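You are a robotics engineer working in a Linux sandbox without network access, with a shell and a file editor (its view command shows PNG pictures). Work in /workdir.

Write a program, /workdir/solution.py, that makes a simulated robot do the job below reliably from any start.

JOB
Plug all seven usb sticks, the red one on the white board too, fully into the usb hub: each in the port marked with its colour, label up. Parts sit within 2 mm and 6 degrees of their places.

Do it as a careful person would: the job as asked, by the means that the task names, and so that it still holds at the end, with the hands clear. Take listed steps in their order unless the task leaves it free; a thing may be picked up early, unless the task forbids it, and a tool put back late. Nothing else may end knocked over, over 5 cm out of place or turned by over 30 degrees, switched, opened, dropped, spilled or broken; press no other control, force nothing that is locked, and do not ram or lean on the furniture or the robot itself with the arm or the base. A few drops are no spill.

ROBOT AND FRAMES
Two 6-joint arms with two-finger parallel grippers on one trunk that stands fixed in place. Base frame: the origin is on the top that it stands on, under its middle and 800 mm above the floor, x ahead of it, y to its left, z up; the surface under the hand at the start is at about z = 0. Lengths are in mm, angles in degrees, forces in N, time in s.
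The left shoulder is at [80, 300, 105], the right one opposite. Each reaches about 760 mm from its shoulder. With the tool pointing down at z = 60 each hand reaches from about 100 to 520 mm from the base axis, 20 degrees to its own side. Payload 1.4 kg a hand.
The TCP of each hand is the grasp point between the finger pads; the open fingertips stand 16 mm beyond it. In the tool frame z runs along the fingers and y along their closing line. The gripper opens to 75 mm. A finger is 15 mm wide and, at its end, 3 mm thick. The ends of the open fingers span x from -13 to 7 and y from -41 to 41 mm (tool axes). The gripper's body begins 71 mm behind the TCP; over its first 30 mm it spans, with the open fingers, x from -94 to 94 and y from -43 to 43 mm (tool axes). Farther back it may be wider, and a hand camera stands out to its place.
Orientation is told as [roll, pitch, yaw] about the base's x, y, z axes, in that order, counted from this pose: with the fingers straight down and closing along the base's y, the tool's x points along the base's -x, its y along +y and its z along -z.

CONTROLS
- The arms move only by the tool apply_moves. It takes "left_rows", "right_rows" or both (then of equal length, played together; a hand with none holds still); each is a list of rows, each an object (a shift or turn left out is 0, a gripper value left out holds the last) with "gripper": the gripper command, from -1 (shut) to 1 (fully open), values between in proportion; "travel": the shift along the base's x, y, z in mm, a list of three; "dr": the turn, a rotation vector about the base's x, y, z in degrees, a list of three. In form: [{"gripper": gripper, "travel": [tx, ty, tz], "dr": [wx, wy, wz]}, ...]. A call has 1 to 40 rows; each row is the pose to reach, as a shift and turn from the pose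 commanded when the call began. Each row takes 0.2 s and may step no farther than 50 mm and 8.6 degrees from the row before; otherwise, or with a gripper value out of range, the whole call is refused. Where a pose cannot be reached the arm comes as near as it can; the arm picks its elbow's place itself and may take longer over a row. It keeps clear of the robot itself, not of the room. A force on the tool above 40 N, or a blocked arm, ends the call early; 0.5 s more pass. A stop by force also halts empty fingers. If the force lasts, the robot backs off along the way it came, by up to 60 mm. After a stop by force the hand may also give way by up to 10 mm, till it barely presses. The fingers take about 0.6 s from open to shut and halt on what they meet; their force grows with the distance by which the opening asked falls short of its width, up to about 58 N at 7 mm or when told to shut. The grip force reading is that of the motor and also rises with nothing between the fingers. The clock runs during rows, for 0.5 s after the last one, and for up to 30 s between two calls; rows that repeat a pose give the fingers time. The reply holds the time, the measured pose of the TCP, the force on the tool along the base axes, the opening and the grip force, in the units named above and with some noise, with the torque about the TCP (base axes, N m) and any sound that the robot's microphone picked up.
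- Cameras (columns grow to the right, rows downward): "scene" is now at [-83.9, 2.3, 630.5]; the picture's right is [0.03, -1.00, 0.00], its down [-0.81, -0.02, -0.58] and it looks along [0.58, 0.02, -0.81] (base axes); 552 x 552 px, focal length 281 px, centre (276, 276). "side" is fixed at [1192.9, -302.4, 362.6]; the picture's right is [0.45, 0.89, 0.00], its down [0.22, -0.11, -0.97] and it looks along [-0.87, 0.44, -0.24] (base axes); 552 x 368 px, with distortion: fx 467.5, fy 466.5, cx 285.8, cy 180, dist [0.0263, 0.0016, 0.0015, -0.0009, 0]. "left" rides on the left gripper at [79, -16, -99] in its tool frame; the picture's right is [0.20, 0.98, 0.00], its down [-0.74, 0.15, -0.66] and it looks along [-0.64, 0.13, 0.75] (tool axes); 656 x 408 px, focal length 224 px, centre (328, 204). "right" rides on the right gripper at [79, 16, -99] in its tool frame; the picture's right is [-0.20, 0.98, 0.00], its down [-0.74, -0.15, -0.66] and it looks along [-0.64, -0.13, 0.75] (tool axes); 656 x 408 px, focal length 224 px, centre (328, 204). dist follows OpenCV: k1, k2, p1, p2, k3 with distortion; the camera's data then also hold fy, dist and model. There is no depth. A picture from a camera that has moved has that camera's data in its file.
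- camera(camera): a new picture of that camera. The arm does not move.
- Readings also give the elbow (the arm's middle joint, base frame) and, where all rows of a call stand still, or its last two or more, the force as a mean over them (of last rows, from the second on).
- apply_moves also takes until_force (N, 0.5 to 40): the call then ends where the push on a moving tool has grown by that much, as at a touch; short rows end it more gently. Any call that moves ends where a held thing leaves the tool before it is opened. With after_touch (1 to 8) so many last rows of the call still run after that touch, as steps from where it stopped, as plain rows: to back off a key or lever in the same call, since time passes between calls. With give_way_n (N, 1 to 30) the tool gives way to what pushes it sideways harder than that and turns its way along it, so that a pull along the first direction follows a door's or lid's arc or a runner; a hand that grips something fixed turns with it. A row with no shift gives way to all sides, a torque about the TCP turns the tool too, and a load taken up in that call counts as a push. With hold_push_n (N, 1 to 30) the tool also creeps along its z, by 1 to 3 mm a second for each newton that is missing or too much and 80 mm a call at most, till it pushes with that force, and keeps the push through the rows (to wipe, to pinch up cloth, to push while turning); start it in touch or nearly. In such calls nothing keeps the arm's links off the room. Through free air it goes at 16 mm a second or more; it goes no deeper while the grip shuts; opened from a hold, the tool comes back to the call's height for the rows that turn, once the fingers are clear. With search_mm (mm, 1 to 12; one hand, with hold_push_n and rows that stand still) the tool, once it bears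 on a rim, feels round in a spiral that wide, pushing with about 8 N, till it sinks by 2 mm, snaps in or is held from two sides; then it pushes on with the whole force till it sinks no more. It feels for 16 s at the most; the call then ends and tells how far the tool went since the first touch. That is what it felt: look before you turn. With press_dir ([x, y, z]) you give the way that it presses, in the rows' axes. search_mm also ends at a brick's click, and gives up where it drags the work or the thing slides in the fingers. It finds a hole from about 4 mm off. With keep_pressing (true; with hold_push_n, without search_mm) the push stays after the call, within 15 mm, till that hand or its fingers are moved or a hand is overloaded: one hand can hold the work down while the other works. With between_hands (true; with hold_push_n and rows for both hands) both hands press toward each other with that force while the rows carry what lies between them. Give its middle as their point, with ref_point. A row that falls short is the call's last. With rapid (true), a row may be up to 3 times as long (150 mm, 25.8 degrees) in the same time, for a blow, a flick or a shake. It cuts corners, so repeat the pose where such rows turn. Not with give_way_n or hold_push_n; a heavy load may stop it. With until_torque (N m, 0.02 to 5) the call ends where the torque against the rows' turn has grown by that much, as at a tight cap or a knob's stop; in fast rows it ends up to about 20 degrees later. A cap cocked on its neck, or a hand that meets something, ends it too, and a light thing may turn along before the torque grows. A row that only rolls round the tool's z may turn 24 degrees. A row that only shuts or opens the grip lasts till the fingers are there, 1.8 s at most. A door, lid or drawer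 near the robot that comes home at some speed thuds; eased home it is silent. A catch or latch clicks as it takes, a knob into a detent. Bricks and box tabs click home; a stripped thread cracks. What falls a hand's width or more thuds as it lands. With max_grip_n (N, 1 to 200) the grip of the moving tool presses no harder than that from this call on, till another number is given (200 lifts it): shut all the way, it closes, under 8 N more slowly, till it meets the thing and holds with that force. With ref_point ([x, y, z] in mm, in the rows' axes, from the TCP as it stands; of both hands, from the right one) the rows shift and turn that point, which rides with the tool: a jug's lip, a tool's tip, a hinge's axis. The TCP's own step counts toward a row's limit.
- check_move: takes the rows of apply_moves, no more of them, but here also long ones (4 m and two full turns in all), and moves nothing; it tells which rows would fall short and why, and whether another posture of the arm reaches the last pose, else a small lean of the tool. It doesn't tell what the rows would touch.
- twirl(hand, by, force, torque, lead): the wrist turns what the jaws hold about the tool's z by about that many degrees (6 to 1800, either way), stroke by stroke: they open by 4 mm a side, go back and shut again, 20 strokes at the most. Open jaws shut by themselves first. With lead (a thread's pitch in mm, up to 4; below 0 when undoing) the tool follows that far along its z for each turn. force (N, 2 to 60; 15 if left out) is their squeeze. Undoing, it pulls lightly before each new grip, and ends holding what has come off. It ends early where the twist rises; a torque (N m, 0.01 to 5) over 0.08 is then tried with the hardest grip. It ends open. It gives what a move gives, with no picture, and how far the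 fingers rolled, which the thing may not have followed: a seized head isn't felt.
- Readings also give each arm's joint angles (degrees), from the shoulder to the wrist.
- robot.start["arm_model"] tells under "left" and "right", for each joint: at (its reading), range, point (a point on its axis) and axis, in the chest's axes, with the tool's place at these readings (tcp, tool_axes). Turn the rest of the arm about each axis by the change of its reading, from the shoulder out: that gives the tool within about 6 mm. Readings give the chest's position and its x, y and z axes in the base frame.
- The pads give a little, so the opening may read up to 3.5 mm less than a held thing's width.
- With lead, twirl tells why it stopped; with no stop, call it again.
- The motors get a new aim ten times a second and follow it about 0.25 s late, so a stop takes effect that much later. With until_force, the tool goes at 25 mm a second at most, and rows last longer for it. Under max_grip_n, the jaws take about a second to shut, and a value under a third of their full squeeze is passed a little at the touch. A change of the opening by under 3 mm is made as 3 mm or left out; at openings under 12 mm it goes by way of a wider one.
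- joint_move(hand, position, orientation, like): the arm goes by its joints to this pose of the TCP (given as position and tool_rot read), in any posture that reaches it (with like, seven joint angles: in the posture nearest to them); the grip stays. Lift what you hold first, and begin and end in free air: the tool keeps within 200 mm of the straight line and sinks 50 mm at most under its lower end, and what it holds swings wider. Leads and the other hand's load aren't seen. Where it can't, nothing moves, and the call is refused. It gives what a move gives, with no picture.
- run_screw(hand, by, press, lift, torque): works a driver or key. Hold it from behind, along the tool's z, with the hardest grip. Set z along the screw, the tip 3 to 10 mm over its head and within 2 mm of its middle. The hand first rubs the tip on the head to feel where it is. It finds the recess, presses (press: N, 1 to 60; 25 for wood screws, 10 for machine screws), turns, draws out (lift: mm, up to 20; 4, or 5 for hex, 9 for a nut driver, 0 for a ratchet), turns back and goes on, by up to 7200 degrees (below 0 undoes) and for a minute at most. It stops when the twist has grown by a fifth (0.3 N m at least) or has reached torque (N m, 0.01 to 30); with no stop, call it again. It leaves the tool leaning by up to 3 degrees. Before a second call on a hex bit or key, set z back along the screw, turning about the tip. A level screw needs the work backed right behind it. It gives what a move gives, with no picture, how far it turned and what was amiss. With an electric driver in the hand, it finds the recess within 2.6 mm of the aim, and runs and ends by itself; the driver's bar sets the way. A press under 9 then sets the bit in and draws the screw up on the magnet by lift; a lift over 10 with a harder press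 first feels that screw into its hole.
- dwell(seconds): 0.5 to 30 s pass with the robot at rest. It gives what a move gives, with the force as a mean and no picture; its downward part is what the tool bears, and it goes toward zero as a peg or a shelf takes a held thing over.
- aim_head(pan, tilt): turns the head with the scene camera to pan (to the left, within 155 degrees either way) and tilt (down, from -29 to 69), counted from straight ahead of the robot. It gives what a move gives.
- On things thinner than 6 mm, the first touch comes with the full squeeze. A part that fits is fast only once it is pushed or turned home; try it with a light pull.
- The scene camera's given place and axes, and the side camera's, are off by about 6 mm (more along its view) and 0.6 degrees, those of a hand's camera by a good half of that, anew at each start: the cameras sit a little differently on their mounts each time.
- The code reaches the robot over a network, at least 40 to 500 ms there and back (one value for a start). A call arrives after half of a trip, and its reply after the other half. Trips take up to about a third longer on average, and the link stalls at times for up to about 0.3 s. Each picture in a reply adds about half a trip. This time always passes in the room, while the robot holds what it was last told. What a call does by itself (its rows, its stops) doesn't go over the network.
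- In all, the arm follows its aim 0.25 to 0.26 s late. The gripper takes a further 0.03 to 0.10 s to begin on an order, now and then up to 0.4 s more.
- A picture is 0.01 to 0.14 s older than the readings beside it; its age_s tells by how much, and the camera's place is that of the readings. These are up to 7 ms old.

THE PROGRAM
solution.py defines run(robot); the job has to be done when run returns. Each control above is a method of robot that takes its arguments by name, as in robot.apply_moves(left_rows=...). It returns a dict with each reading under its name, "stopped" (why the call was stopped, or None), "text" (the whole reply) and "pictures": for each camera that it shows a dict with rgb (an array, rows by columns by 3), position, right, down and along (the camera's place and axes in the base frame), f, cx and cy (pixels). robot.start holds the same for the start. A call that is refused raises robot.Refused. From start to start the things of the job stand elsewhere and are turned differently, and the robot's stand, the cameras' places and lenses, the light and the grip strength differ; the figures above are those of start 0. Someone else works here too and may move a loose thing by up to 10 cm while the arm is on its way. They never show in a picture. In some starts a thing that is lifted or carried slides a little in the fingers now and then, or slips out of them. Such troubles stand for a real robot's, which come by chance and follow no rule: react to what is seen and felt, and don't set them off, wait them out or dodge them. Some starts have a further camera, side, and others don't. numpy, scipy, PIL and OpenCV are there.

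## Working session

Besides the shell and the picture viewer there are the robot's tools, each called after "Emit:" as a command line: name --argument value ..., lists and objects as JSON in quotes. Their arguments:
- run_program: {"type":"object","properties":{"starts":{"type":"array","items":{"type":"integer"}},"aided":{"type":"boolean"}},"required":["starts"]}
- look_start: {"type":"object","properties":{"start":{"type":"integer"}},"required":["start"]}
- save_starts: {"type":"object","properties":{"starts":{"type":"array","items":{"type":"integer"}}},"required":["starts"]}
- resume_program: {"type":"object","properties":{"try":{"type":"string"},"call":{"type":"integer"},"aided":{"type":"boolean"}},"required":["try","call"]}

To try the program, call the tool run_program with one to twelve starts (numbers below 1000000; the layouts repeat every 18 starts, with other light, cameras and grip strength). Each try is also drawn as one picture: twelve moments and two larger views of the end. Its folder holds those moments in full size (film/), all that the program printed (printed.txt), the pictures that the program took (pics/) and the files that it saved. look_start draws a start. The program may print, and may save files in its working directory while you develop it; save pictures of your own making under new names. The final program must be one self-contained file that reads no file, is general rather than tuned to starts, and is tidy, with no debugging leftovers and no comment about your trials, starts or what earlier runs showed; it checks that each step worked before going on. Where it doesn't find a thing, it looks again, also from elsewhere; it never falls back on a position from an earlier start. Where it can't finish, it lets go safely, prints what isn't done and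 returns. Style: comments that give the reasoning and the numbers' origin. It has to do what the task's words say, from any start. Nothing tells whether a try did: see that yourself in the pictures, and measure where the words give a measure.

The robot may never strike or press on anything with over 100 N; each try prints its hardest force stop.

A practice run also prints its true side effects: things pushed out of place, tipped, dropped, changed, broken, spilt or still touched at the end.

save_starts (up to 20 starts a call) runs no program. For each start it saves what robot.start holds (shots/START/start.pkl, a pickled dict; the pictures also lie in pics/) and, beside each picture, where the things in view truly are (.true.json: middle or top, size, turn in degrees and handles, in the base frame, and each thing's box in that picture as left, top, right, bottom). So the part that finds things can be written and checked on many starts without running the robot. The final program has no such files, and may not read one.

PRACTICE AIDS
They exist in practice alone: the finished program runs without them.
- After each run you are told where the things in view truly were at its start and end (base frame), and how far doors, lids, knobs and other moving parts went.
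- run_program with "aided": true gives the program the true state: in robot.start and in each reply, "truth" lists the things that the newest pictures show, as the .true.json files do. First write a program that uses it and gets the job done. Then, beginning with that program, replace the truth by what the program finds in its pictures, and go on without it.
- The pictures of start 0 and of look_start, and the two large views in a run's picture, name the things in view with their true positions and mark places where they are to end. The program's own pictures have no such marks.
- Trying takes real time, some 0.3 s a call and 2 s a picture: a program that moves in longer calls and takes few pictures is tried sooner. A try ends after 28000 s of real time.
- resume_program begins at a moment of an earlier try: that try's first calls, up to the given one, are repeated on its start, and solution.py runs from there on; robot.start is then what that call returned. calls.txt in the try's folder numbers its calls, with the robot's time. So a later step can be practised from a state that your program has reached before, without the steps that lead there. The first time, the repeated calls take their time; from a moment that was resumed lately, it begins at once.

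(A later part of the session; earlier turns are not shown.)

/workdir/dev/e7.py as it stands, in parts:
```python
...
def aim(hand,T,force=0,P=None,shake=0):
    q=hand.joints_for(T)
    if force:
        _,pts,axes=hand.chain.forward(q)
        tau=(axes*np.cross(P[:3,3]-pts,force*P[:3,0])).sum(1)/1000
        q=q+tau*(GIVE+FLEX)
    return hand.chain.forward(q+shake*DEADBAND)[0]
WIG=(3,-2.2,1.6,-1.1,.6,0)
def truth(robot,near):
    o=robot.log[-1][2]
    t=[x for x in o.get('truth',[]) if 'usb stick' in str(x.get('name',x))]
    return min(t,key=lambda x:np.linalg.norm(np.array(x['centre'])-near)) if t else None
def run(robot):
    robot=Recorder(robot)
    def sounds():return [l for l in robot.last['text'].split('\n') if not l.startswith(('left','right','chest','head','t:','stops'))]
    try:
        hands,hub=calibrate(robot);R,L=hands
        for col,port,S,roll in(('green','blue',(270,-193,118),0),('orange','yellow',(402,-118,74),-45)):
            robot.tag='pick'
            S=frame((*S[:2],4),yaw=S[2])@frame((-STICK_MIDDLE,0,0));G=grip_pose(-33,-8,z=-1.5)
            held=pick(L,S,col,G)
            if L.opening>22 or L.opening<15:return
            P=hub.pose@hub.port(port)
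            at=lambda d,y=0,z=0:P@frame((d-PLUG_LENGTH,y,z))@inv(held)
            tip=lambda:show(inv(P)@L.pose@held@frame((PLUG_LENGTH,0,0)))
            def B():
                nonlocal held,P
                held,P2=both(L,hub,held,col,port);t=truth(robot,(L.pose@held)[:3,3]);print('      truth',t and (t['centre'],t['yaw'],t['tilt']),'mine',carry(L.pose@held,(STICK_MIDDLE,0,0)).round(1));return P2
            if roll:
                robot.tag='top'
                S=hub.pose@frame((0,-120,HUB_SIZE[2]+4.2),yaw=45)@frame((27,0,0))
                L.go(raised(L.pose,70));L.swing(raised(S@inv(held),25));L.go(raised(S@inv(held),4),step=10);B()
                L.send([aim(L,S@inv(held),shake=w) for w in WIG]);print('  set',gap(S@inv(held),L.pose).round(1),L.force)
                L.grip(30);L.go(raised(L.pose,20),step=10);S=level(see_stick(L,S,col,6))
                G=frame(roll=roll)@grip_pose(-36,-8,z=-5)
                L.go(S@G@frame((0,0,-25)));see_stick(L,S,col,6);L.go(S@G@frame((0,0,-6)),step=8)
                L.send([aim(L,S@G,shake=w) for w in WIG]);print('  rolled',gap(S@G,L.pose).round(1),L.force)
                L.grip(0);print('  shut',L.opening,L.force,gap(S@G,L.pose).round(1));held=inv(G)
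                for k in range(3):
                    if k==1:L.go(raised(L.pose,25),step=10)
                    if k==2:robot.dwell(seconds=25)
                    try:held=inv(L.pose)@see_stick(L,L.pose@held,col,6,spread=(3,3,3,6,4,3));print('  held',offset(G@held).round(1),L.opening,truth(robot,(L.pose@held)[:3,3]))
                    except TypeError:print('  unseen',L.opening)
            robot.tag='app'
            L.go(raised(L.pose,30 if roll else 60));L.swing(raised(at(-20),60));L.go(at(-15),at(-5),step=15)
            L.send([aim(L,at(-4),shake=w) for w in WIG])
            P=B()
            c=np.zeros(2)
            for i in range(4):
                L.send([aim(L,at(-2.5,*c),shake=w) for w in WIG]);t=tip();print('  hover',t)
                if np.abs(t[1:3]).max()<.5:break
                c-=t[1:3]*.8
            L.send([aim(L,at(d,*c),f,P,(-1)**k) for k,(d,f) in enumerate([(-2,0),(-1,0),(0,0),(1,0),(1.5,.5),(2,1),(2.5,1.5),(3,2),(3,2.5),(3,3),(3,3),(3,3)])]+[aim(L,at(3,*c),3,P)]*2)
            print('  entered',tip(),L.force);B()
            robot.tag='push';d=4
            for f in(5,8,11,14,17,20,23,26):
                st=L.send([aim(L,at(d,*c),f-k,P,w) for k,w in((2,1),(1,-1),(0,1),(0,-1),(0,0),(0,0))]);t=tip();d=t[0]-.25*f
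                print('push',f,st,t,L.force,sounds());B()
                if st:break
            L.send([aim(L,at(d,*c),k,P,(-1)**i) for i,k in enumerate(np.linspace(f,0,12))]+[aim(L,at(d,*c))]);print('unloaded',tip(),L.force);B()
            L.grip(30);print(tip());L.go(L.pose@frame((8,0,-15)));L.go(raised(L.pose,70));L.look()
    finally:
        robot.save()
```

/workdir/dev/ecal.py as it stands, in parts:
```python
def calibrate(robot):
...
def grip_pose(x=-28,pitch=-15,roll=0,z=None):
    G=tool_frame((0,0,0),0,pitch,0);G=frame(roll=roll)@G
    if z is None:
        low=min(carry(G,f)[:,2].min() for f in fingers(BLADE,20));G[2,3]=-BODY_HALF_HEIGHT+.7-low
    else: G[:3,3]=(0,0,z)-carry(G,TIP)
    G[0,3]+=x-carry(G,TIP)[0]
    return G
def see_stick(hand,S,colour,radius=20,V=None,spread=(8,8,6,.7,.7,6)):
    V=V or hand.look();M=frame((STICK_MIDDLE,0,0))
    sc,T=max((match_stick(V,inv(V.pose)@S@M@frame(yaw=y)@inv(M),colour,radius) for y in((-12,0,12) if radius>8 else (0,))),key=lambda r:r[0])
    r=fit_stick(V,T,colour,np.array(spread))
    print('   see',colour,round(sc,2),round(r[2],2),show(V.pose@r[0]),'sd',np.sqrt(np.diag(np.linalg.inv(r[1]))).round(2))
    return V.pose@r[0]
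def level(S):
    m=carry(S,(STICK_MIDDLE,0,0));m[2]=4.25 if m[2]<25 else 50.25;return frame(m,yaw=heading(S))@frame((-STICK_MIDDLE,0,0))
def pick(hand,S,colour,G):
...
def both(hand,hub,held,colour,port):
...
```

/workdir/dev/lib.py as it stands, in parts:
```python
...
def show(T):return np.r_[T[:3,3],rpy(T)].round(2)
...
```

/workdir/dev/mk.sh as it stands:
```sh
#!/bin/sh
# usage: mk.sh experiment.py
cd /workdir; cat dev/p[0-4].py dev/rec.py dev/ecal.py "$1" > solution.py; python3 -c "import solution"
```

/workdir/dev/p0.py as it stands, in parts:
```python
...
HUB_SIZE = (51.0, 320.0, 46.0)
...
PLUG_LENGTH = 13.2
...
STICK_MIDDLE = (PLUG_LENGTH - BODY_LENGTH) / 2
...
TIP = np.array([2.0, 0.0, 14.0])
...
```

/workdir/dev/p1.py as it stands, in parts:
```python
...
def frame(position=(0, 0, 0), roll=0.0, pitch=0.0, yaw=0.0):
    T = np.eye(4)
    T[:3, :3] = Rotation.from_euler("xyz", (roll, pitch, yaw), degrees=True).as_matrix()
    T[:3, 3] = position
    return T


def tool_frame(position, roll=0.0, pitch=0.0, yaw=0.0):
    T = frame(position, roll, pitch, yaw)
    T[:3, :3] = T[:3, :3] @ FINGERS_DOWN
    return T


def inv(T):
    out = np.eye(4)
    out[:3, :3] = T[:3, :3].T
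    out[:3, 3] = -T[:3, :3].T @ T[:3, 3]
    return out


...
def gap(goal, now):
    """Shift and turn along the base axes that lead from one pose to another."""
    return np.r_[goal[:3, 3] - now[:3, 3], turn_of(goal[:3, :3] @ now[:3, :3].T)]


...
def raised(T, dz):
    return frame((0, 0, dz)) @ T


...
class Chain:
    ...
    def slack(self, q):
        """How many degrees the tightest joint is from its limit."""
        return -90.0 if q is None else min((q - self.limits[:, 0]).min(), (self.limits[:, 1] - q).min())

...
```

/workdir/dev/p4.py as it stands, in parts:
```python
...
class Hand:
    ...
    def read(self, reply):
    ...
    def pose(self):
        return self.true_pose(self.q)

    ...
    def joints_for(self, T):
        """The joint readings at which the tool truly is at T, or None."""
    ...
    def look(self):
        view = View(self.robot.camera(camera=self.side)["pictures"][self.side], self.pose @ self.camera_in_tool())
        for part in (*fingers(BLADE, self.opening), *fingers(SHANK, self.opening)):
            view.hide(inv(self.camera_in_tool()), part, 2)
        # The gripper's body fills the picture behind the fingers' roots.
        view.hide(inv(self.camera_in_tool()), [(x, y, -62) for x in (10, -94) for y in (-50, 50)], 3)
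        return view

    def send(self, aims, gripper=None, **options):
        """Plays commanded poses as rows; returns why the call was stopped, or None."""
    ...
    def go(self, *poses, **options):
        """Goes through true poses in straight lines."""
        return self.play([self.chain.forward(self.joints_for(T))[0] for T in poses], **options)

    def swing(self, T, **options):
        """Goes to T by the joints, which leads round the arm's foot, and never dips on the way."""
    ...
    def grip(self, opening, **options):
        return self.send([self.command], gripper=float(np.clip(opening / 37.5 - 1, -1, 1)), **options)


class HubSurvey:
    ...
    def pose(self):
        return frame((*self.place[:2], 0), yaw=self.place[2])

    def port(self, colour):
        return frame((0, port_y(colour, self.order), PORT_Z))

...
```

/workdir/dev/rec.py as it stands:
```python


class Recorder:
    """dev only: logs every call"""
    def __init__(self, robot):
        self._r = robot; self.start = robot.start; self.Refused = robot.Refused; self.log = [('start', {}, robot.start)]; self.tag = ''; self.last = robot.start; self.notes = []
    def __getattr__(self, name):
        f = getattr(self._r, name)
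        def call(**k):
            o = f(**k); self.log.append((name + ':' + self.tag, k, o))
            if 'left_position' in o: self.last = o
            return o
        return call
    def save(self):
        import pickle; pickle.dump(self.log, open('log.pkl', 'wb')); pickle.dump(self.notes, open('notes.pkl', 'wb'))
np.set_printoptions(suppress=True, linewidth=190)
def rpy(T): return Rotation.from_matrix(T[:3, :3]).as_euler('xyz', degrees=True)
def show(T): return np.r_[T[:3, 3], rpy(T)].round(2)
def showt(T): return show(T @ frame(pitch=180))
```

View /tmp/m.png

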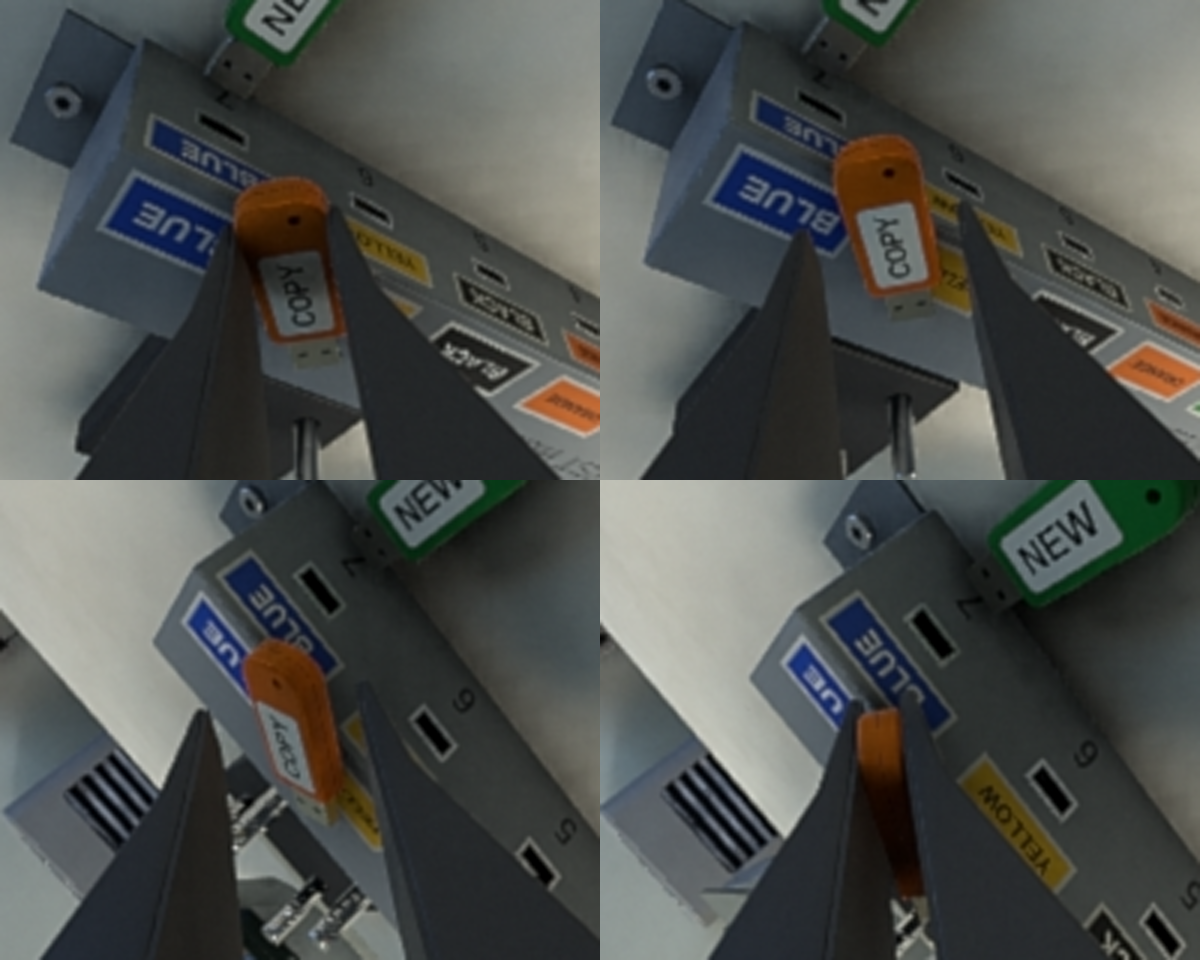

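```bash
cd /workdir
python3 - <<'E'
s=open('dev/e7.py').read()
head=s[:s.index('def run(robot)')]
open('dev/e8.py','w').write(head+'''
def run(robot):
    robot=Recorder(robot)
    def sounds():return [l for l in robot.last['text'].split('\\n') if not l.startswith(('left','right','chest','head','t:','stops'))]
    try:
        hands,hub=calibrate(robot);R,L=hands
        for col,port,S,roll in(('green','blue',(270,-193,118),0),('orange','yellow',(402,-118,74),-45)):
            robot.tag='pick'
            S=frame((*S[:2],4),yaw=S[2])@frame((-STICK_MIDDLE,0,0));G=grip_pose(-33,-8,z=-1.5)
            held=pick(L,S,col,G)
            if L.opening>22 or L.opening<15:return
            P=hub.pose@hub.port(port)
            at=lambda d,y=0,z=0:P@frame((d-PLUG_LENGTH,y,z))@inv(held)
            tip=lambda:show(inv(P)@L.pose@held@frame((PLUG_LENGTH,0,0)))
            def tr():
                t=truth(robot,(L.pose@held)[:3,3]);return t and (t['centre'],t['yaw'],t['tilt'])
            def B():
                nonlocal held,P
                held,P2=both(L,hub,held,col,port);print('      truth',tr());return P2
            if roll:
                robot.tag='top'
                S=hub.pose@frame((0,-70,HUB_SIZE[2]+4.2),yaw=45)@frame((27,0,0))
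                L.go(raised(L.pose,70));L.swing(raised(S@inv(held),25));L.go(raised(S@inv(held),4),step=10)
                L.send([aim(L,S@inv(held),shake=w) for w in WIG]);print('  set',gap(S@inv(held),L.pose).round(1),L.force)
                L.grip(30);L.go(raised(L.pose,20),step=10);S=level(see_stick(L,S,col,6))
                for roll,x,z in((-25,-34,-5),(-35,-34,-6.5),(-40,-34,-7.5),(-45,-34,-8),(-50,-34,-8)):
                    G=frame(roll=roll)@grip_pose(x,-8,z=z)
                    L.go(S@G@frame((0,0,-25)));S=level(see_stick(L,S,col,10));L.go(S@G@frame((0,0,-6)),step=8)
                    L.send([aim(L,S@G,shake=w) for w in WIG]);held=inv(G);L.look();print('  rolled',roll,gap(S@G,L.pose).round(1),L.force,tr())
                    for f in(5,15,200):
                        L.grip(0,max_grip_n=f);L.look();print('  shut',f,L.opening,robot.last['right_grasp_force'],L.force,gap(S@G,L.pose).round(1),tr())
                    L.go(raised(S@G,15),step=10);robot.dwell(seconds=10);L.look();print('  lifted',L.opening,tr())
                    L.go(raised(S@G,1),step=8);L.grip(30);L.go(S@G@frame((0,0,-25)));L.look();print('  left',tr())
                    if tr()[0][2]<40:return
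                return
            robot.tag='app'
            L.go(raised(L.pose,30 if roll else 60));L.swing(raised(at(-20),60));L.go(at(-15),at(-5),step=15)
            L.send([aim(L,at(-4),shake=w) for w in WIG])
            P=B()
            for c in((0,0),(2,0),(-2,0),(0,2),(0,-2),(2.5,2),(-2.5,-2),(2.5,-2),(-2.5,2)):
                L.send([aim(L,at(d,*c),shake=(-1)**k) for k,d in enumerate(np.linspace(min(tip()[0],3),-7,6))]);L.send([aim(L,at(-3,*c),shake=w) for w in WIG]);a=tip()
                rows=[aim(L,at(d,*c),f,P,(-1)**k) for k,(d,f) in enumerate([(-2,0),(-1,0),(0,0),(1,0),(2,.7),(2,1.5),(2,2)])]
                for k in range(31):
                    r=min(1,(k+4)/16);rows.append(aim(L,at(2,c[0]+5*r*np.sin(k*np.pi/3),c[1]+3.5*np.sin(k*np.pi/15)),2,P,.7*(-1)**k))
                L.send(rows+[aim(L,at(2,*c),2,P)]*2);print('  sweep',c,a[:3],tip(),L.force)
            L.send([aim(L,at(d),shake=(-1)**k) for k,d in enumerate(np.linspace(3,-7,6))]);L.send([aim(L,at(-3),shake=w) for w in WIG]);c=(0,0)
            rows=[aim(L,at(d,*c),f,P,(-1)**k) for k,(d,f) in enumerate([(-2,0),(-1,0),(0,0),(1,0),(2,.7),(2,1.5),(2,2)])]
            for k in range(31):
                r=min(1,(k+4)/16);rows.append(aim(L,at(2,c[0]+5*r*np.sin(k*np.pi/3),c[1]+3.5*np.sin(k*np.pi/15)),2,P,.7*(-1)**k))
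            L.send(rows+[aim(L,at(2,*c),2,P)]*2);B()
            robot.tag='push';d=4
            for f in(5,8,11,14,17,20,23,26,30):
                st=L.send([aim(L,at(d,*c),f-k,P,w) for k,w in((2,1),(1,-1),(0,1),(0,-1),(0,0),(0,0))]);t=tip();d=t[0]-.25*f
                print('push',f,st,t,L.force,sounds());B()
                if st:break
            L.send([aim(L,at(d,*c),k,P,(-1)**i) for i,k in enumerate(np.linspace(f,0,12))]+[aim(L,at(d,*c))]);print('unloaded',tip(),L.force);B()
            L.grip(30);print(tip());L.go(L.pose@frame((8,0,-15)));L.go(raised(L.pose,70));L.look();print(tr())
    finally:
        robot.save()
''')
E
sh dev/mk.sh dev/e8.py
```

```text
(no output)
```

Emit:
run_program --starts '[0]' --aided true

```text
start 0: the program ran to its end; ended at 384 s after 208 calls; force stops 0; side effects: none; picture: runs/015_start0/film.png
truly, at the start (base frame, mm): usb stick middle [679.0, 355.0, 17.0], turned -89.0 degrees; usb stick middle [152.0, -21.0, 4.0], turned 114.0 degrees; usb stick middle [270.0, -193.0, 4.0], turned -62.0 degrees; usb stick middle [402.0, -118.0, 4.0], turned -106.0 degrees; usb stick middle [378.0, 230.0, 4.0], turned -72.0 degrees; usb stick middle [476.0, -218.0, 4.0], turned -71.0 degrees; usb stick middle [169.0, -187.0, 4.0], turned 125.0 degrees; crimp pin middle [404.0, 294.0, 3.0], turned -59.0 degrees; bench scale middle [425.0, -400.0, 9.0], turned -90.0 degrees; camera target plate middle [533.0, 275.0, 14.0], turned -91.0 degrees; bench scale tare button middle [339.0, -455.0, 19.0], slid to -0.0 (shut 0.0, open 2.0); copier power key middle [590.0, -366.0, 46.0], slid to -0.0 (shut 0.0, open 2.0); dowel pin middle [416.0, 91.0, 29.0], turned -90.0 degrees; dowel pin middle [364.0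, 91.0, 29.0], turned -90.0 degrees; red test lead middle [395.0, 494.0, 3.0]; pin stand middle [390.0, 65.0, 9.0], turned -90.0 degrees
truly, at the end (base frame, mm): usb stick middle [679.0, 355.0, 17.0], turned -89.0 degrees; usb stick middle [152.0, -21.0, 4.0], turned 114.0 degrees; usb stick middle [243.0, -8.0, 23.0], turned -179.0 degrees; usb stick middle [268.0, 66.0, 50.0], turned -134.0 degrees; usb stick middle [378.0, 230.0, 4.0], turned -72.0 degrees; usb stick middle [476.0, -218.0, 4.0], turned -71.0 degrees; usb stick middle [169.0, -187.0, 4.0], turned 125.0 degrees; dowel pin middle [364.0, 39.0, 29.0], turned -90.0 degrees; dowel pin middle [364.0, 91.0, 29.0], turned -90.0 degrees; pin stand middle [390.0, 65.0, 9.0], turned -90.0 degrees; dowel pin middle [416.0, 39.0, 29.0], turned -90.0 degrees; dowel pin middle [416.0, 91.0, 29.0], turned -90.0 degrees; camera target plate middle [533.0, 275.0, 14.0], turned -91.0 degrees; red test lead middle [395.0, 494.0, 3.0]; pendant reverse key middle [640.0, 167.0, 26.0], slid to -0.0 (shut 0.0, open 2.0); pendant power key middle [642.0, 143.0, 26.0], slid to -0.0 (shut 0.0, open 2.0)
truly, parts that move: bench scale tare button slides from 0 (shut) to 2 (open) mm: -0 at the start, -0 to -0 on the way, -0 at the end; copier power key slides from 0 (shut) to 2 (open) mm: -0 at the start, -0 to -0 on the way, -0 at the end; copier erase key slides from 0 (shut) to 2 (open) mm: -0 at the start, -0 to -0 on the way, -0 at the end; copier copy key slides from 0 (shut) to 2 (open) mm: -0 at the start, -0 to -0 on the way, -0 at the end; pendant reverse key slides from 0 (shut) to 2 (open) mm: -0 at the start, -0 to -0 on the way, -0 at the end; pendant power key slides from 0 (shut) to 2 (open) mm: -0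 at the start, -0 to -0 on the way, -0 at the end
  1.  -2.6  0.2  0.6 -0.2] ([269.0, 66.0, 50.0], -135.0, 0)
  lifted 19.9 ([270.0, 69.0, 64.0], -135.0, 1)
  left ([269.0, 66.0, 50.0], -135.0, 0)
   see orange 0.7 0.42 [284.73  75.39  51.63   0.44  -0.2   45.42] sd [1.23 0.76 0.82 0.83 0.54 0.64]
  rolled -35 [-1.9  2.2  0.2 -1.9 -1.6 -0.3] [-0.2  0.1  0.2] ([269.0, 66.0, 50.0], -135.0, 0)
  shut 5 28.1 5.2 [-0.4  0.4  0.9] [-1.8  2.3 -0.2 -1.7 -1.6 -0.5] ([269.0, 66.0, 50.0], -135.0, 0)
  shut 15 25.7 12.3 [-0.2  1.8  2.5] [-1.4  2.6 -1.1 -1.5 -1.8 -0.8] ([269.0, 66.0, 50.0], -135.0, 0)
  shut 200 19.9 57.8 [-0.3  1.6  1.4] [ 0.7  2.2 -2.2 -1.2 -2.1 -1.7] ([268.0, 67.0, 51.0], -134.0, 1)
  lifted 19.9 ([269.0, 68.0, 63.0], -134.0, 1)
  left ([269.0, 65.0, 50.0], -134.0, 0)
   see orange 0.67 0.4 [284.02  75.08  51.7    0.65  -0.2   46.19] sd [1.33 0.82 0.82 0.81 0.55 0.7 ]
  rolled -40 [-1.3  4.2 -0.7 -3.9 -3.6 -0.4] [ 0.1  1.7 -0.3] ([269.0, 65.0, 50.0], -134.0, 0)
  shut 5 26.9 7.7 [0.6 0.7 1. ] [-1.5  5.  -0.9 -3.4 -3.8 -1. ] ([269.0, 65.0, 50.0], -134.0, 0)
  shut 15 25.7 10.9 [0.3 1.  1.5] [-1.4  5.2 -1.2 -3.2 -3.9 -1.3] ([269.0, 65.0, 50.0], -134.0, 0)
  shut 200 19.1 58.1 [-0.7  2.4  3.1] [ 2.2  4.7 -2.7 -2.8 -3.9 -1.8] ([267.0, 66.0, 52.0], -132.0, 4)
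  lifted 19.1 ([270.0, 66.0, 63.0], -133.0, 5)
  left ([268.0, 66.0, 50.0], -133.0, 0)
   see orange 0.68 0.41 [283.57  75.88  51.83   0.54  -0.27  47.4 ] sd [1.46 0.91 0.85 0.85 0.57 0.81]
  rolled -45 [-1.8  6.1 -0.6 -5.4 -5.3 -0.6] [-0.5 -1.3 -0.2] ([268.0, 66.0, 50.0], -133.0, 0)
  shut 5 28.1 6.5 [-0.7  0.2  0.1] [-1.5  6.1 -0.5 -5.3 -5.5 -0.8] ([268.0, 66.0, 50.0], -133.0, 0)
  shut 15 27.3 12.8 [-0.7 -1.6 -0.1] [-1.2  6.1 -0.8 -5.2 -5.5 -0.9] ([268.0, 66.0, 50.0], -133.0, 0)
  shut 200 18.7 51.7 [-1.4 -0.2  1.7] [ 0.9  6.4 -3.  -4.6 -5.7 -1.6] ([269.0, 65.0, 52.0], -132.0, 4)
  lifted 18.7 ([269.0, 67.0, 62.0], -132.0, 5)
  left ([269.0, 65.0, 50.0], -132.0, 0)
   see orange 0.64 0.41 [282.08  75.5   52.29   0.76  -0.16  48.53] sd [1.38 0.93 0.75 0.79 0.49 0.81]
  rolled -50 [-2.   7.6 -0.3 -6.9 -7.5 -0.9] [-0.9 -2.5 -1.4] ([270.0, 64.0, 50.0], -132.0, 0)
  shut 5 25.7 10.6 [-1.5  0.1  0.9] [-1.7  7.9 -1.1 -6.7 -7.6 -1.2] ([270.0, 64.0, 50.0], -132.0, 0)
  shut 15 22.6 14.6 [-1.  -0.3  0.2] [-1.   8.3 -1.6 -5.9 -8.  -1.9] ([270.0, 64.0, 50.0], -132.0, 0)
  shut 200 19.1 57.9 [-0.6  0.1  0.9] [ 0.5  7.3 -2.8 -6.3 -7.8 -2.1] ([269.0, 65.0, 51.0], -132.0, 0)
  lifted 19.1 ([269.0, 67.0, 55.0], -134.0, 4)
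  left ([268.0, 66.0, 50.0], -134.0, 0)
```

```bash
cd /workdir; sed -n 12,75p runs/015*/printed.txt | cut -c1-170 | grep -v '   see'
```

```text
   held [-0.28  0.38 -3.   -0.6   0.6  -0.96]
   both 0.32 tip [-4.65 -3.53  0.49 -1.51  0.05 -0.12] slip [-0.3 -0.1  0.5 -0.9 -0.  -0.2] hubshift [ 0.2  1.5  0.   0.3 -0.   0. ]
      truth ([226.0, -11.0, 23.0], -179.0, 1)
  sweep (0, 0) [-3.43 -1.46 -0.27] [ 3.52 -0.95 -0.71  0.14 -0.2  -0.17] [-1.  -1.3 -1.3]
  sweep (2, 0) [-3.4   2.17 -0.04] [ 3.75 -1.33 -0.29 -0.44 -0.21 -0.26] [-0.6 -0.5 -1.3]
  sweep (-2, 0) [-3.02 -2.54  0.31] [ 1.22 -5.52 -1.22 -0.34  0.29 -0.45] [-2.3 -1.8 -0.9]
  sweep (0, 2) [-3.71 -1.48  1.5 ] [ 4.21 -1.14 -0.48 -0.15 -0.1  -0.21] [-0.6  0.1 -1.7]
  sweep (0, -2) [ 1.21  0.23 -0.45] [ 4.32 -1.58 -0.71  0.04 -0.2  -0.18] [-2.3  0.2  0. ]
  sweep (2.5, 2) [-2.63  2.34  2.86] [ 4.52 -1.33 -0.17 -0.44 -0.11 -0.26] [ 0.9  2.6 -1.3]
  sweep (-2.5, -2) [ 1.71 -0.59 -0.47] [ 3.18 -1.27 -0.59  0.24 -0.09  0.14] [0.5 2.8 2.4]
  sweep (2.5, -2) [-2.82  2.09 -1.02] [ 4.36 -1.18 -0.71 -0.44 -0.3  -0.05] [-1.5 -2.3 -0.7]
  sweep (-2.5, 2) [ 1.49 -0.61 -0.45] [ 4.16 -2.3  -0.29  0.43 -0.08  0.07] [-0.7 -1.  -3.6]
   both 0.32 tip [ 4.21 -0.54 -0.49 -0.39 -0.56  0.24] slip [ 0.3  0.1 -0.2 -0.5 -0.4  0.3] hubshift [ 0.9  0.6  0.   0.1 -0.1 -0.1]
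      truth ([235.0, -8.0, 22.0], -179.0, 2)
push 5 None [ 5.76 -1.49 -0.48 -0.01  0.01  0.  ] [-3.6 -0.4 -2. ] []
   both 0.34 tip [ 4.32 -0.56 -0.56 -0.12  0.39  0.26] slip [-0.   0.  -0.  -0.3  0.1  0. ] hubshift [ 1.6  0.6  0.   0.1 -0.3 -0.2]
      truth ([235.0, -8.0, 23.0], -179.0, 2)
push 8 None [ 6.54 -1.61 -0.36  0.02  0.13 -0.34] [-4.2  0.3 -2.6] []
   both 0.32 tip [ 4.83 -0.73 -0.58  0.18  0.4  -0.05] slip [ 0.2 -0.1 -0.1 -0.1 -0.1 -0.1] hubshift [ 2.1  0.5  0.2  0.1 -0.4 -0.3]
      truth ([235.0, -8.0, 23.0], -179.0, 2)
push 11 None [ 8.02 -2.28 -0.57 -0.06  0.3  -0.54] [-5.   0.5 -1.3] []
   both 0.32 tip [ 5.62 -0.88 -0.65  0.28  0.57 -0.03] slip [ 0.1 -0.  -0.1  0.1 -0.1 -0. ] hubshift [ 2.7  0.1  0.   0.1 -0.4 -0.5]
      truth ([236.0, -9.0, 23.0], -179.0, 2)
push 14 None [ 9.7  -2.46 -0.28  0.14  0.38 -0.63] [-8.2  1.6 -3.5] []
   both 0.33 tip [ 6.71 -1.06 -0.37  0.47  0.24 -0.2 ] slip [ 0.2 -0.   0.1  0.1 -0.7 -0. ] hubshift [ 3.4  0.1  0.3  0.  -0.5 -0.4]
      truth ([237.0, -9.0, 23.0], -179.0, 3)
push 17 None [11.71 -2.93 -0.28  0.41  0.5  -0.75] [-10.    1.3  -3.1] []
   both 0.32 tip [ 7.82 -0.89 -0.42  0.85  1.23 -0.03] slip [-0.2  0.1  0.1  0.3  0.1  0.2] hubshift [ 3.9 -0.4  0.2  0.1 -0.6 -0.5]
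      truth ([238.0, -9.0, 24.0], -179.0, 3)
push 20 None [17.97 -3.08  0.46  0.56 -0.4  -1.18] [-10.6   4.5  -1.1] []
   both 0.32 tip [13.08 -0.87 -0.6   0.64  1.57 -0.4 ] slip [-0.3  0.1 -0.3 -0.1  1.2  0.1] hubshift [ 4.8 -0.5  0.4  0.1 -0.8 -0.7]
      truth ([244.0, -8.0, 23.0], -180.0, 3)
push 23 None [18.57 -3.14 -0.21  0.52  1.07 -1.19] [-17.4  -0.2  -4.3] []
   both 0.32 tip [12.98 -0.9  -0.51  0.9   2.04 -0.44] slip [-0.1  0.   0.1  0.1  0.1 -0. ] hubshift [ 5.7 -0.6  0.2 -0.  -0.9 -0.7]
      truth ([244.0, -8.0, 24.0], -180.0, 3)
push 26 None [19.05 -3.34 -0.15  0.6   1.23 -1.22] [-18.5   1.6  -3.7] []
   both 0.32 tip [12.98 -0.86 -0.47  0.97  2.24 -0.31] slip [-0.   0.   0.   0.1  0.   0. ] hubshift [ 6.2 -0.8  0.2 -0.  -1.  -0.8]
      truth ([244.0, -8.0, 24.0], -180.0, 3)
push 30 None [19.87 -3.62 -0.09  0.79  1.33 -1.48] [-19.1   2.2  -2.7] []
   both 0.31 tip [12.97 -0.94 -0.53  1.01  2.55 -0.53] slip [-0.1 -0.  -0.  -0.1  0.1 -0.1] hubshift [ 7.1 -1.1  0.2 -0.1 -1.1 -1. ]
      truth ([244.0, -8.0, 24.0], -180.0, 3)
unloaded [11.69 -1.   -0.58 -0.1   0.64 -0.15] [ 0.3  0.2 -1.5]
   both 0.31 tip [13.18 -0.91 -0.54  0.29  0.22 -0.18] slip [ 0.5 -0.  -0.2  0.2 -0.5  0.1] hubshift [-0.8  1.4 -0.1  0.1 -0.1  0.1]
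      truth ([243.0, -8.0, 23.0], -179.0, 2)
[12.26 -1.01 -0.67  0.07  0.13 -0.08]
([243.0, -8.0, 23.0], -179.0, 1)
   truth [ 406.2  -103.34    4.      0.      0.     74.  ]
   at [-1.2  0.4 -3.3  0.1  0.3  0. ] [0.  0.  0.5]
   shut 18.3 57.6 [0.4 0.6 1.8] [-0.8  0.7 -1.4  0.1  0.3  0. ]
   up 18.3
   held [ 1.25  0.97 -5.53 -0.    0.26  0.36]
  set [ 0.5  0.8 -0.4  0.2  0.1 -0.2] [-0.1 -1.8 -0.5]
  rolled -25 [ 0.8 -0.1 -0.7  0.2 -0.  -0.3] [-0.4 -1.2 -2.4] ([268.0, 67.0, 50.0], -135.0, 0)
  shut 5 21.1 8.2 [-0.5  1.9  1.8] [-1.5  1.  -2.6  0.2  0.6 -0.2] ([269.0, 66.0, 50.0], -135.0, 0)
  shut 15 20.7 15.4 [-0.7 -1.1 -0.4] [-1.4  1.2 -2.6  0.4  0.6 -0.2] ([269.0, 66.0, 50.0], -135.0, 0)
  shut 200 19.9 55.3 [0.4 1.1 1.6] [-1.7  1.  -2.6  0.2  0.6 -0.2] ([269.0, 66.0, 50.0], -135.0, 0)
  lifted 19.9 ([270.0, 69.0, 64.0], -135.0, 1)
  left ([269.0, 66.0, 50.0], -135.0, 0)
```

```bash
cd /workdir
cat > /tmp/t3.py <<'E'
import json,glob,numpy as np,pickle
HUB={0:(260,266),3:(260,266),7:(260,266),15:(260,266),1:(210,316),2:(210,316),14:(210,316),5:(210,266),6:(210,266),8:(210,266),4:(210,166),9:(260,166),10:(260,216),12:(210,216),16:(210,216),17:(210,216),11:(160,216),13:(160,216)}
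for s in range(18):
    t=json.load(open(glob.glob(f'/workdir/shots/{s}/pics/*scene.true.json')[0]))['things']
    f,r=HUB[s];st=[x for x in t if x['name']=='usb stick'];ps=[x for x in t if x['name']=='pin stand']
    print(s,HUB[s],'ps',[(int(p['centre'][0]-f),int(p['centre'][1]-r+138),int(p['yaw'])) for p in ps],' '.join('%d,%d,%d'%(x['centre'][0]-f,x['centre'][1]-r+138,(x['yaw']+360)%360-180) for x in st))
names={}
for s in (0,1,11):
  for x in json.load(open(glob.glob(f'/workdir/shots/{s}/pics/*scene.true.json')[0]))['things']:
    f,r=HUB[s]
    if x['name']!='usb stick':names.setdefault(x['name'],[]).append((int(x['centre'][0]-f),int(x['centre'][1]-r+138),x.get('size')))
for k,v in names.items():print(k,v[:3] if k!='dowel pin' else v[0])
E
python3 /tmp/t3.py
```

```text
0 (260, 266) ps [(130, -63, -90)] 419,227,91 -108,-149,-66 10,-321,118 142,-246,74 118,102,108 216,-346,109 -91,-315,-55
1 (210, 316) ps [(130, -63, -90)] 395,227,89 177,146,-89 47,-267,-100 103,-206,-111 67,-364,3 201,-159,0 157,-338,-96
2 (210, 316) ps [(130, -63, -90)] 411,215,91 107,-155,170 -129,-301,-107 -51,-189,-65 -73,-418,-10 210,-269,-60 214,-154,5
3 (260, 266) ps [(130, -63, -90)] 408,214,84 56,-248,44 195,-245,132 126,-347,-159 201,-154,109 -84,-273,141 189,-379,-106
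4 (210, 166) ps [(130, -63, -90)] 425,231,95 226,-69,40 146,-232,22 108,-153,22 81,-297,-2 -4,-306,15 222,-340,80
5 (210, 266) ps [] 395,208,87 119,80,104 -126,-191,-50 196,-208,95 225,17,-5 -91,-291,126 126,-326,-38
6 (210, 266) ps [] 415,224,101 180,-156,-136 -112,-233,-90 120,-250,58 207,-296,22 137,-335,-73 -42,-139,-65
7 (260, 266) ps [] 397,224,92 169,-282,-29 176,-377,83 -120,-179,-13 22,-399,102 144,-163,160 118,39,75
8 (210, 266) ps [] 395,224,93 133,-259,97 -25,-369,-115 120,-370,-22 203,-235,-123 18,-282,52 217,-164,163
9 (260, 166) ps [(130, -63, -90)] 411,233,88 114,-353,41 215,-159,87 -106,-165,138 87,-178,67 145,-231,-75 -94,-252,-133
10 (260, 216) ps [] 424,234,92 -68,-224,-5 194,-369,-165 134,107,-42 213,-295,50 143,-237,-142 232,-177,-50
11 (160, 216) ps [] 409,225,99 105,-155,-158 25,-315,-114 210,-187,-95 118,47,-171 220,-386,166 -58,-197,36
12 (210, 216) ps [] 384,288,88 219,-247,78 136,-233,-86 -91,-96,177 73,-397,-17 11,-320,117 139,-320,-87
13 (160, 216) ps [] 390,295,94 178,85,3 220,-363,-28 176,-239,56 -58,-140,-90 149,-158,-112 -89,-241,-22
14 (210, 316) ps [] 437,211,89 -29,-355,-137 223,-333,82 -39,-264,-110 176,80,-155 220,-190,161 112,-270,57
15 (260, 266) ps [(130, -63, -90)] 389,257,87 91,-324,91 -140,-100,-89 157,-158,-2 -84,-293,125 218,-178,-98 152,-302,3
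16 (210, 216) ps [] 413,223,100 36,-327,-135 161,-182,-88 154,105,88 124,-275,-136 -48,-382,109 190,-368,-83
17 (210, 216) ps [] 420,240,87 117,61,-123 -91,-156,48 -64,-422,116 9,-287,60 154,-303,-81 152,-189,-168
crimp pin [(144, 166, [16.0, 8.0, 6.0]), (144, 166, [16.0, 8.0, 6.0]), (144, 166, [16.0, 8.0, 6.0])]
bench scale [(165, -528, [170.0, 220.0, 18.0]), (165, -528, [170.0, 220.0, 18.0]), (165, -528, [170.0, 220.0, 18.0])]
camera target plate [(273, 147, [54.0, 54.0, 2.0]), (246, 154, [54.0, 54.0, 2.0]), (276, 126, [54.0, 54.0, 2.0])]
bench scale tare button [(79, -583, None), (79, -583, None)]
copier power key [(330, -494, None), (330, -494, None)]
dowel pin (156, -37, [10.0, 10.0, 50.0])
red test lead [(135, 366, None), (135, 366, None)]
pin stand [(130, -63, [90.0, 90.0, 18.0]), (130, -63, [90.0, 90.0, 18.0])]
copier copy key [(330, -538, None), (330, -538, None)]
white plastic board [(393, 280, [328.0, 331.0, 13.0])]
copier check key [(330, -578, None)]
pendant reverse key [(380, 39, None)]
stick copier [(370, -558, [180.0, 124.0, 46.0])]
```

```bash
cd /workdir
cat > dev/e9.py <<'E'
def run(robot):
    robot=Recorder(robot)
    try:
        sticks=[x for x in robot.start['truth'] if x['name']=='usb stick']
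        hands,hub=calibrate(robot)
        for hand in hands:
            s=1 if hand.side=='left' else -1;home=hand.pose
            robot.tag='survey'
            for k,(b,r,yw) in enumerate(((10,400,20),(-20,300,-10),(-60,300,-50),(-40,260,-130),(0,260,-100))):
                T=tool_frame((*(hand.chain.foot+r*np.array([np.cos(np.radians(b)),s*np.sin(np.radians(b))])),140),0,-3,s*yw)
                if hand.chain.slack(hand.joints_for(T))<1:print('skip',k,hand.joints_for(T));continue
                hand.swing(T,gripper=(1,.2,-.5,-.9,1)[k]);hand.grip((75,45,19,4,75)[k]);hand.look()
                e=gap(hand.command,hand.reading)
                if np.abs(e).max()>6:print(hand.side,k,e.round(0))
            hand.swing(home)
        for k,t in enumerate(sticks):
            S=frame(t['centre'],yaw=t['yaw']+180)@frame((-STICK_MIDDLE,0,0));best=[]
            for hand in hands:
                Gs=[grip_pose(-28,-12,z=0),frame(yaw=180)@grip_pose(16,-12,z=0)] if t['centre'][0]<530 else [frame((STICK_MIDDLE,0,0),yaw=y)@tool_frame((0,0,10),0,p,0) for y in(90,-90) for p in(-30,-40)]
                for G in Gs:
                    sl=min(hand.chain.slack(hand.joints_for(raised(S@G,h))) for h in(18,70,110))
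                    best.append((min(sl,15)-abs(t['centre'][1]-hand.chain.foot[1])/1000,hand,G))
            sl,hand,G=max(best,key=lambda b:b[0])
            if sl<0:print('unreachable',t);continue
            robot.tag='hover%d'%k
            if hand.pose[2,3]<100:hand.go(raised(hand.pose,100-hand.pose[2,3]))
            hand.swing(raised(S@G,110),gripper=0.1 if t['centre'][0]<530 else 1);hand.go(raised(S@G,70));hand.look();hand.go(raised(S@G,18));hand.look();e=gap(raised(S@G,18),hand.pose);hand.go(raised(S@G,110))
            if np.abs(e).max()>5:print('short',t['centre'],e.round(0))
    finally:
        robot.save()
E
sh dev/mk.sh dev/e9.py; df -h /workdir | tail -1; du -sh runs
```

```text
/dev/vda        252G  2.0G   80G   3% /
431M	runs
```

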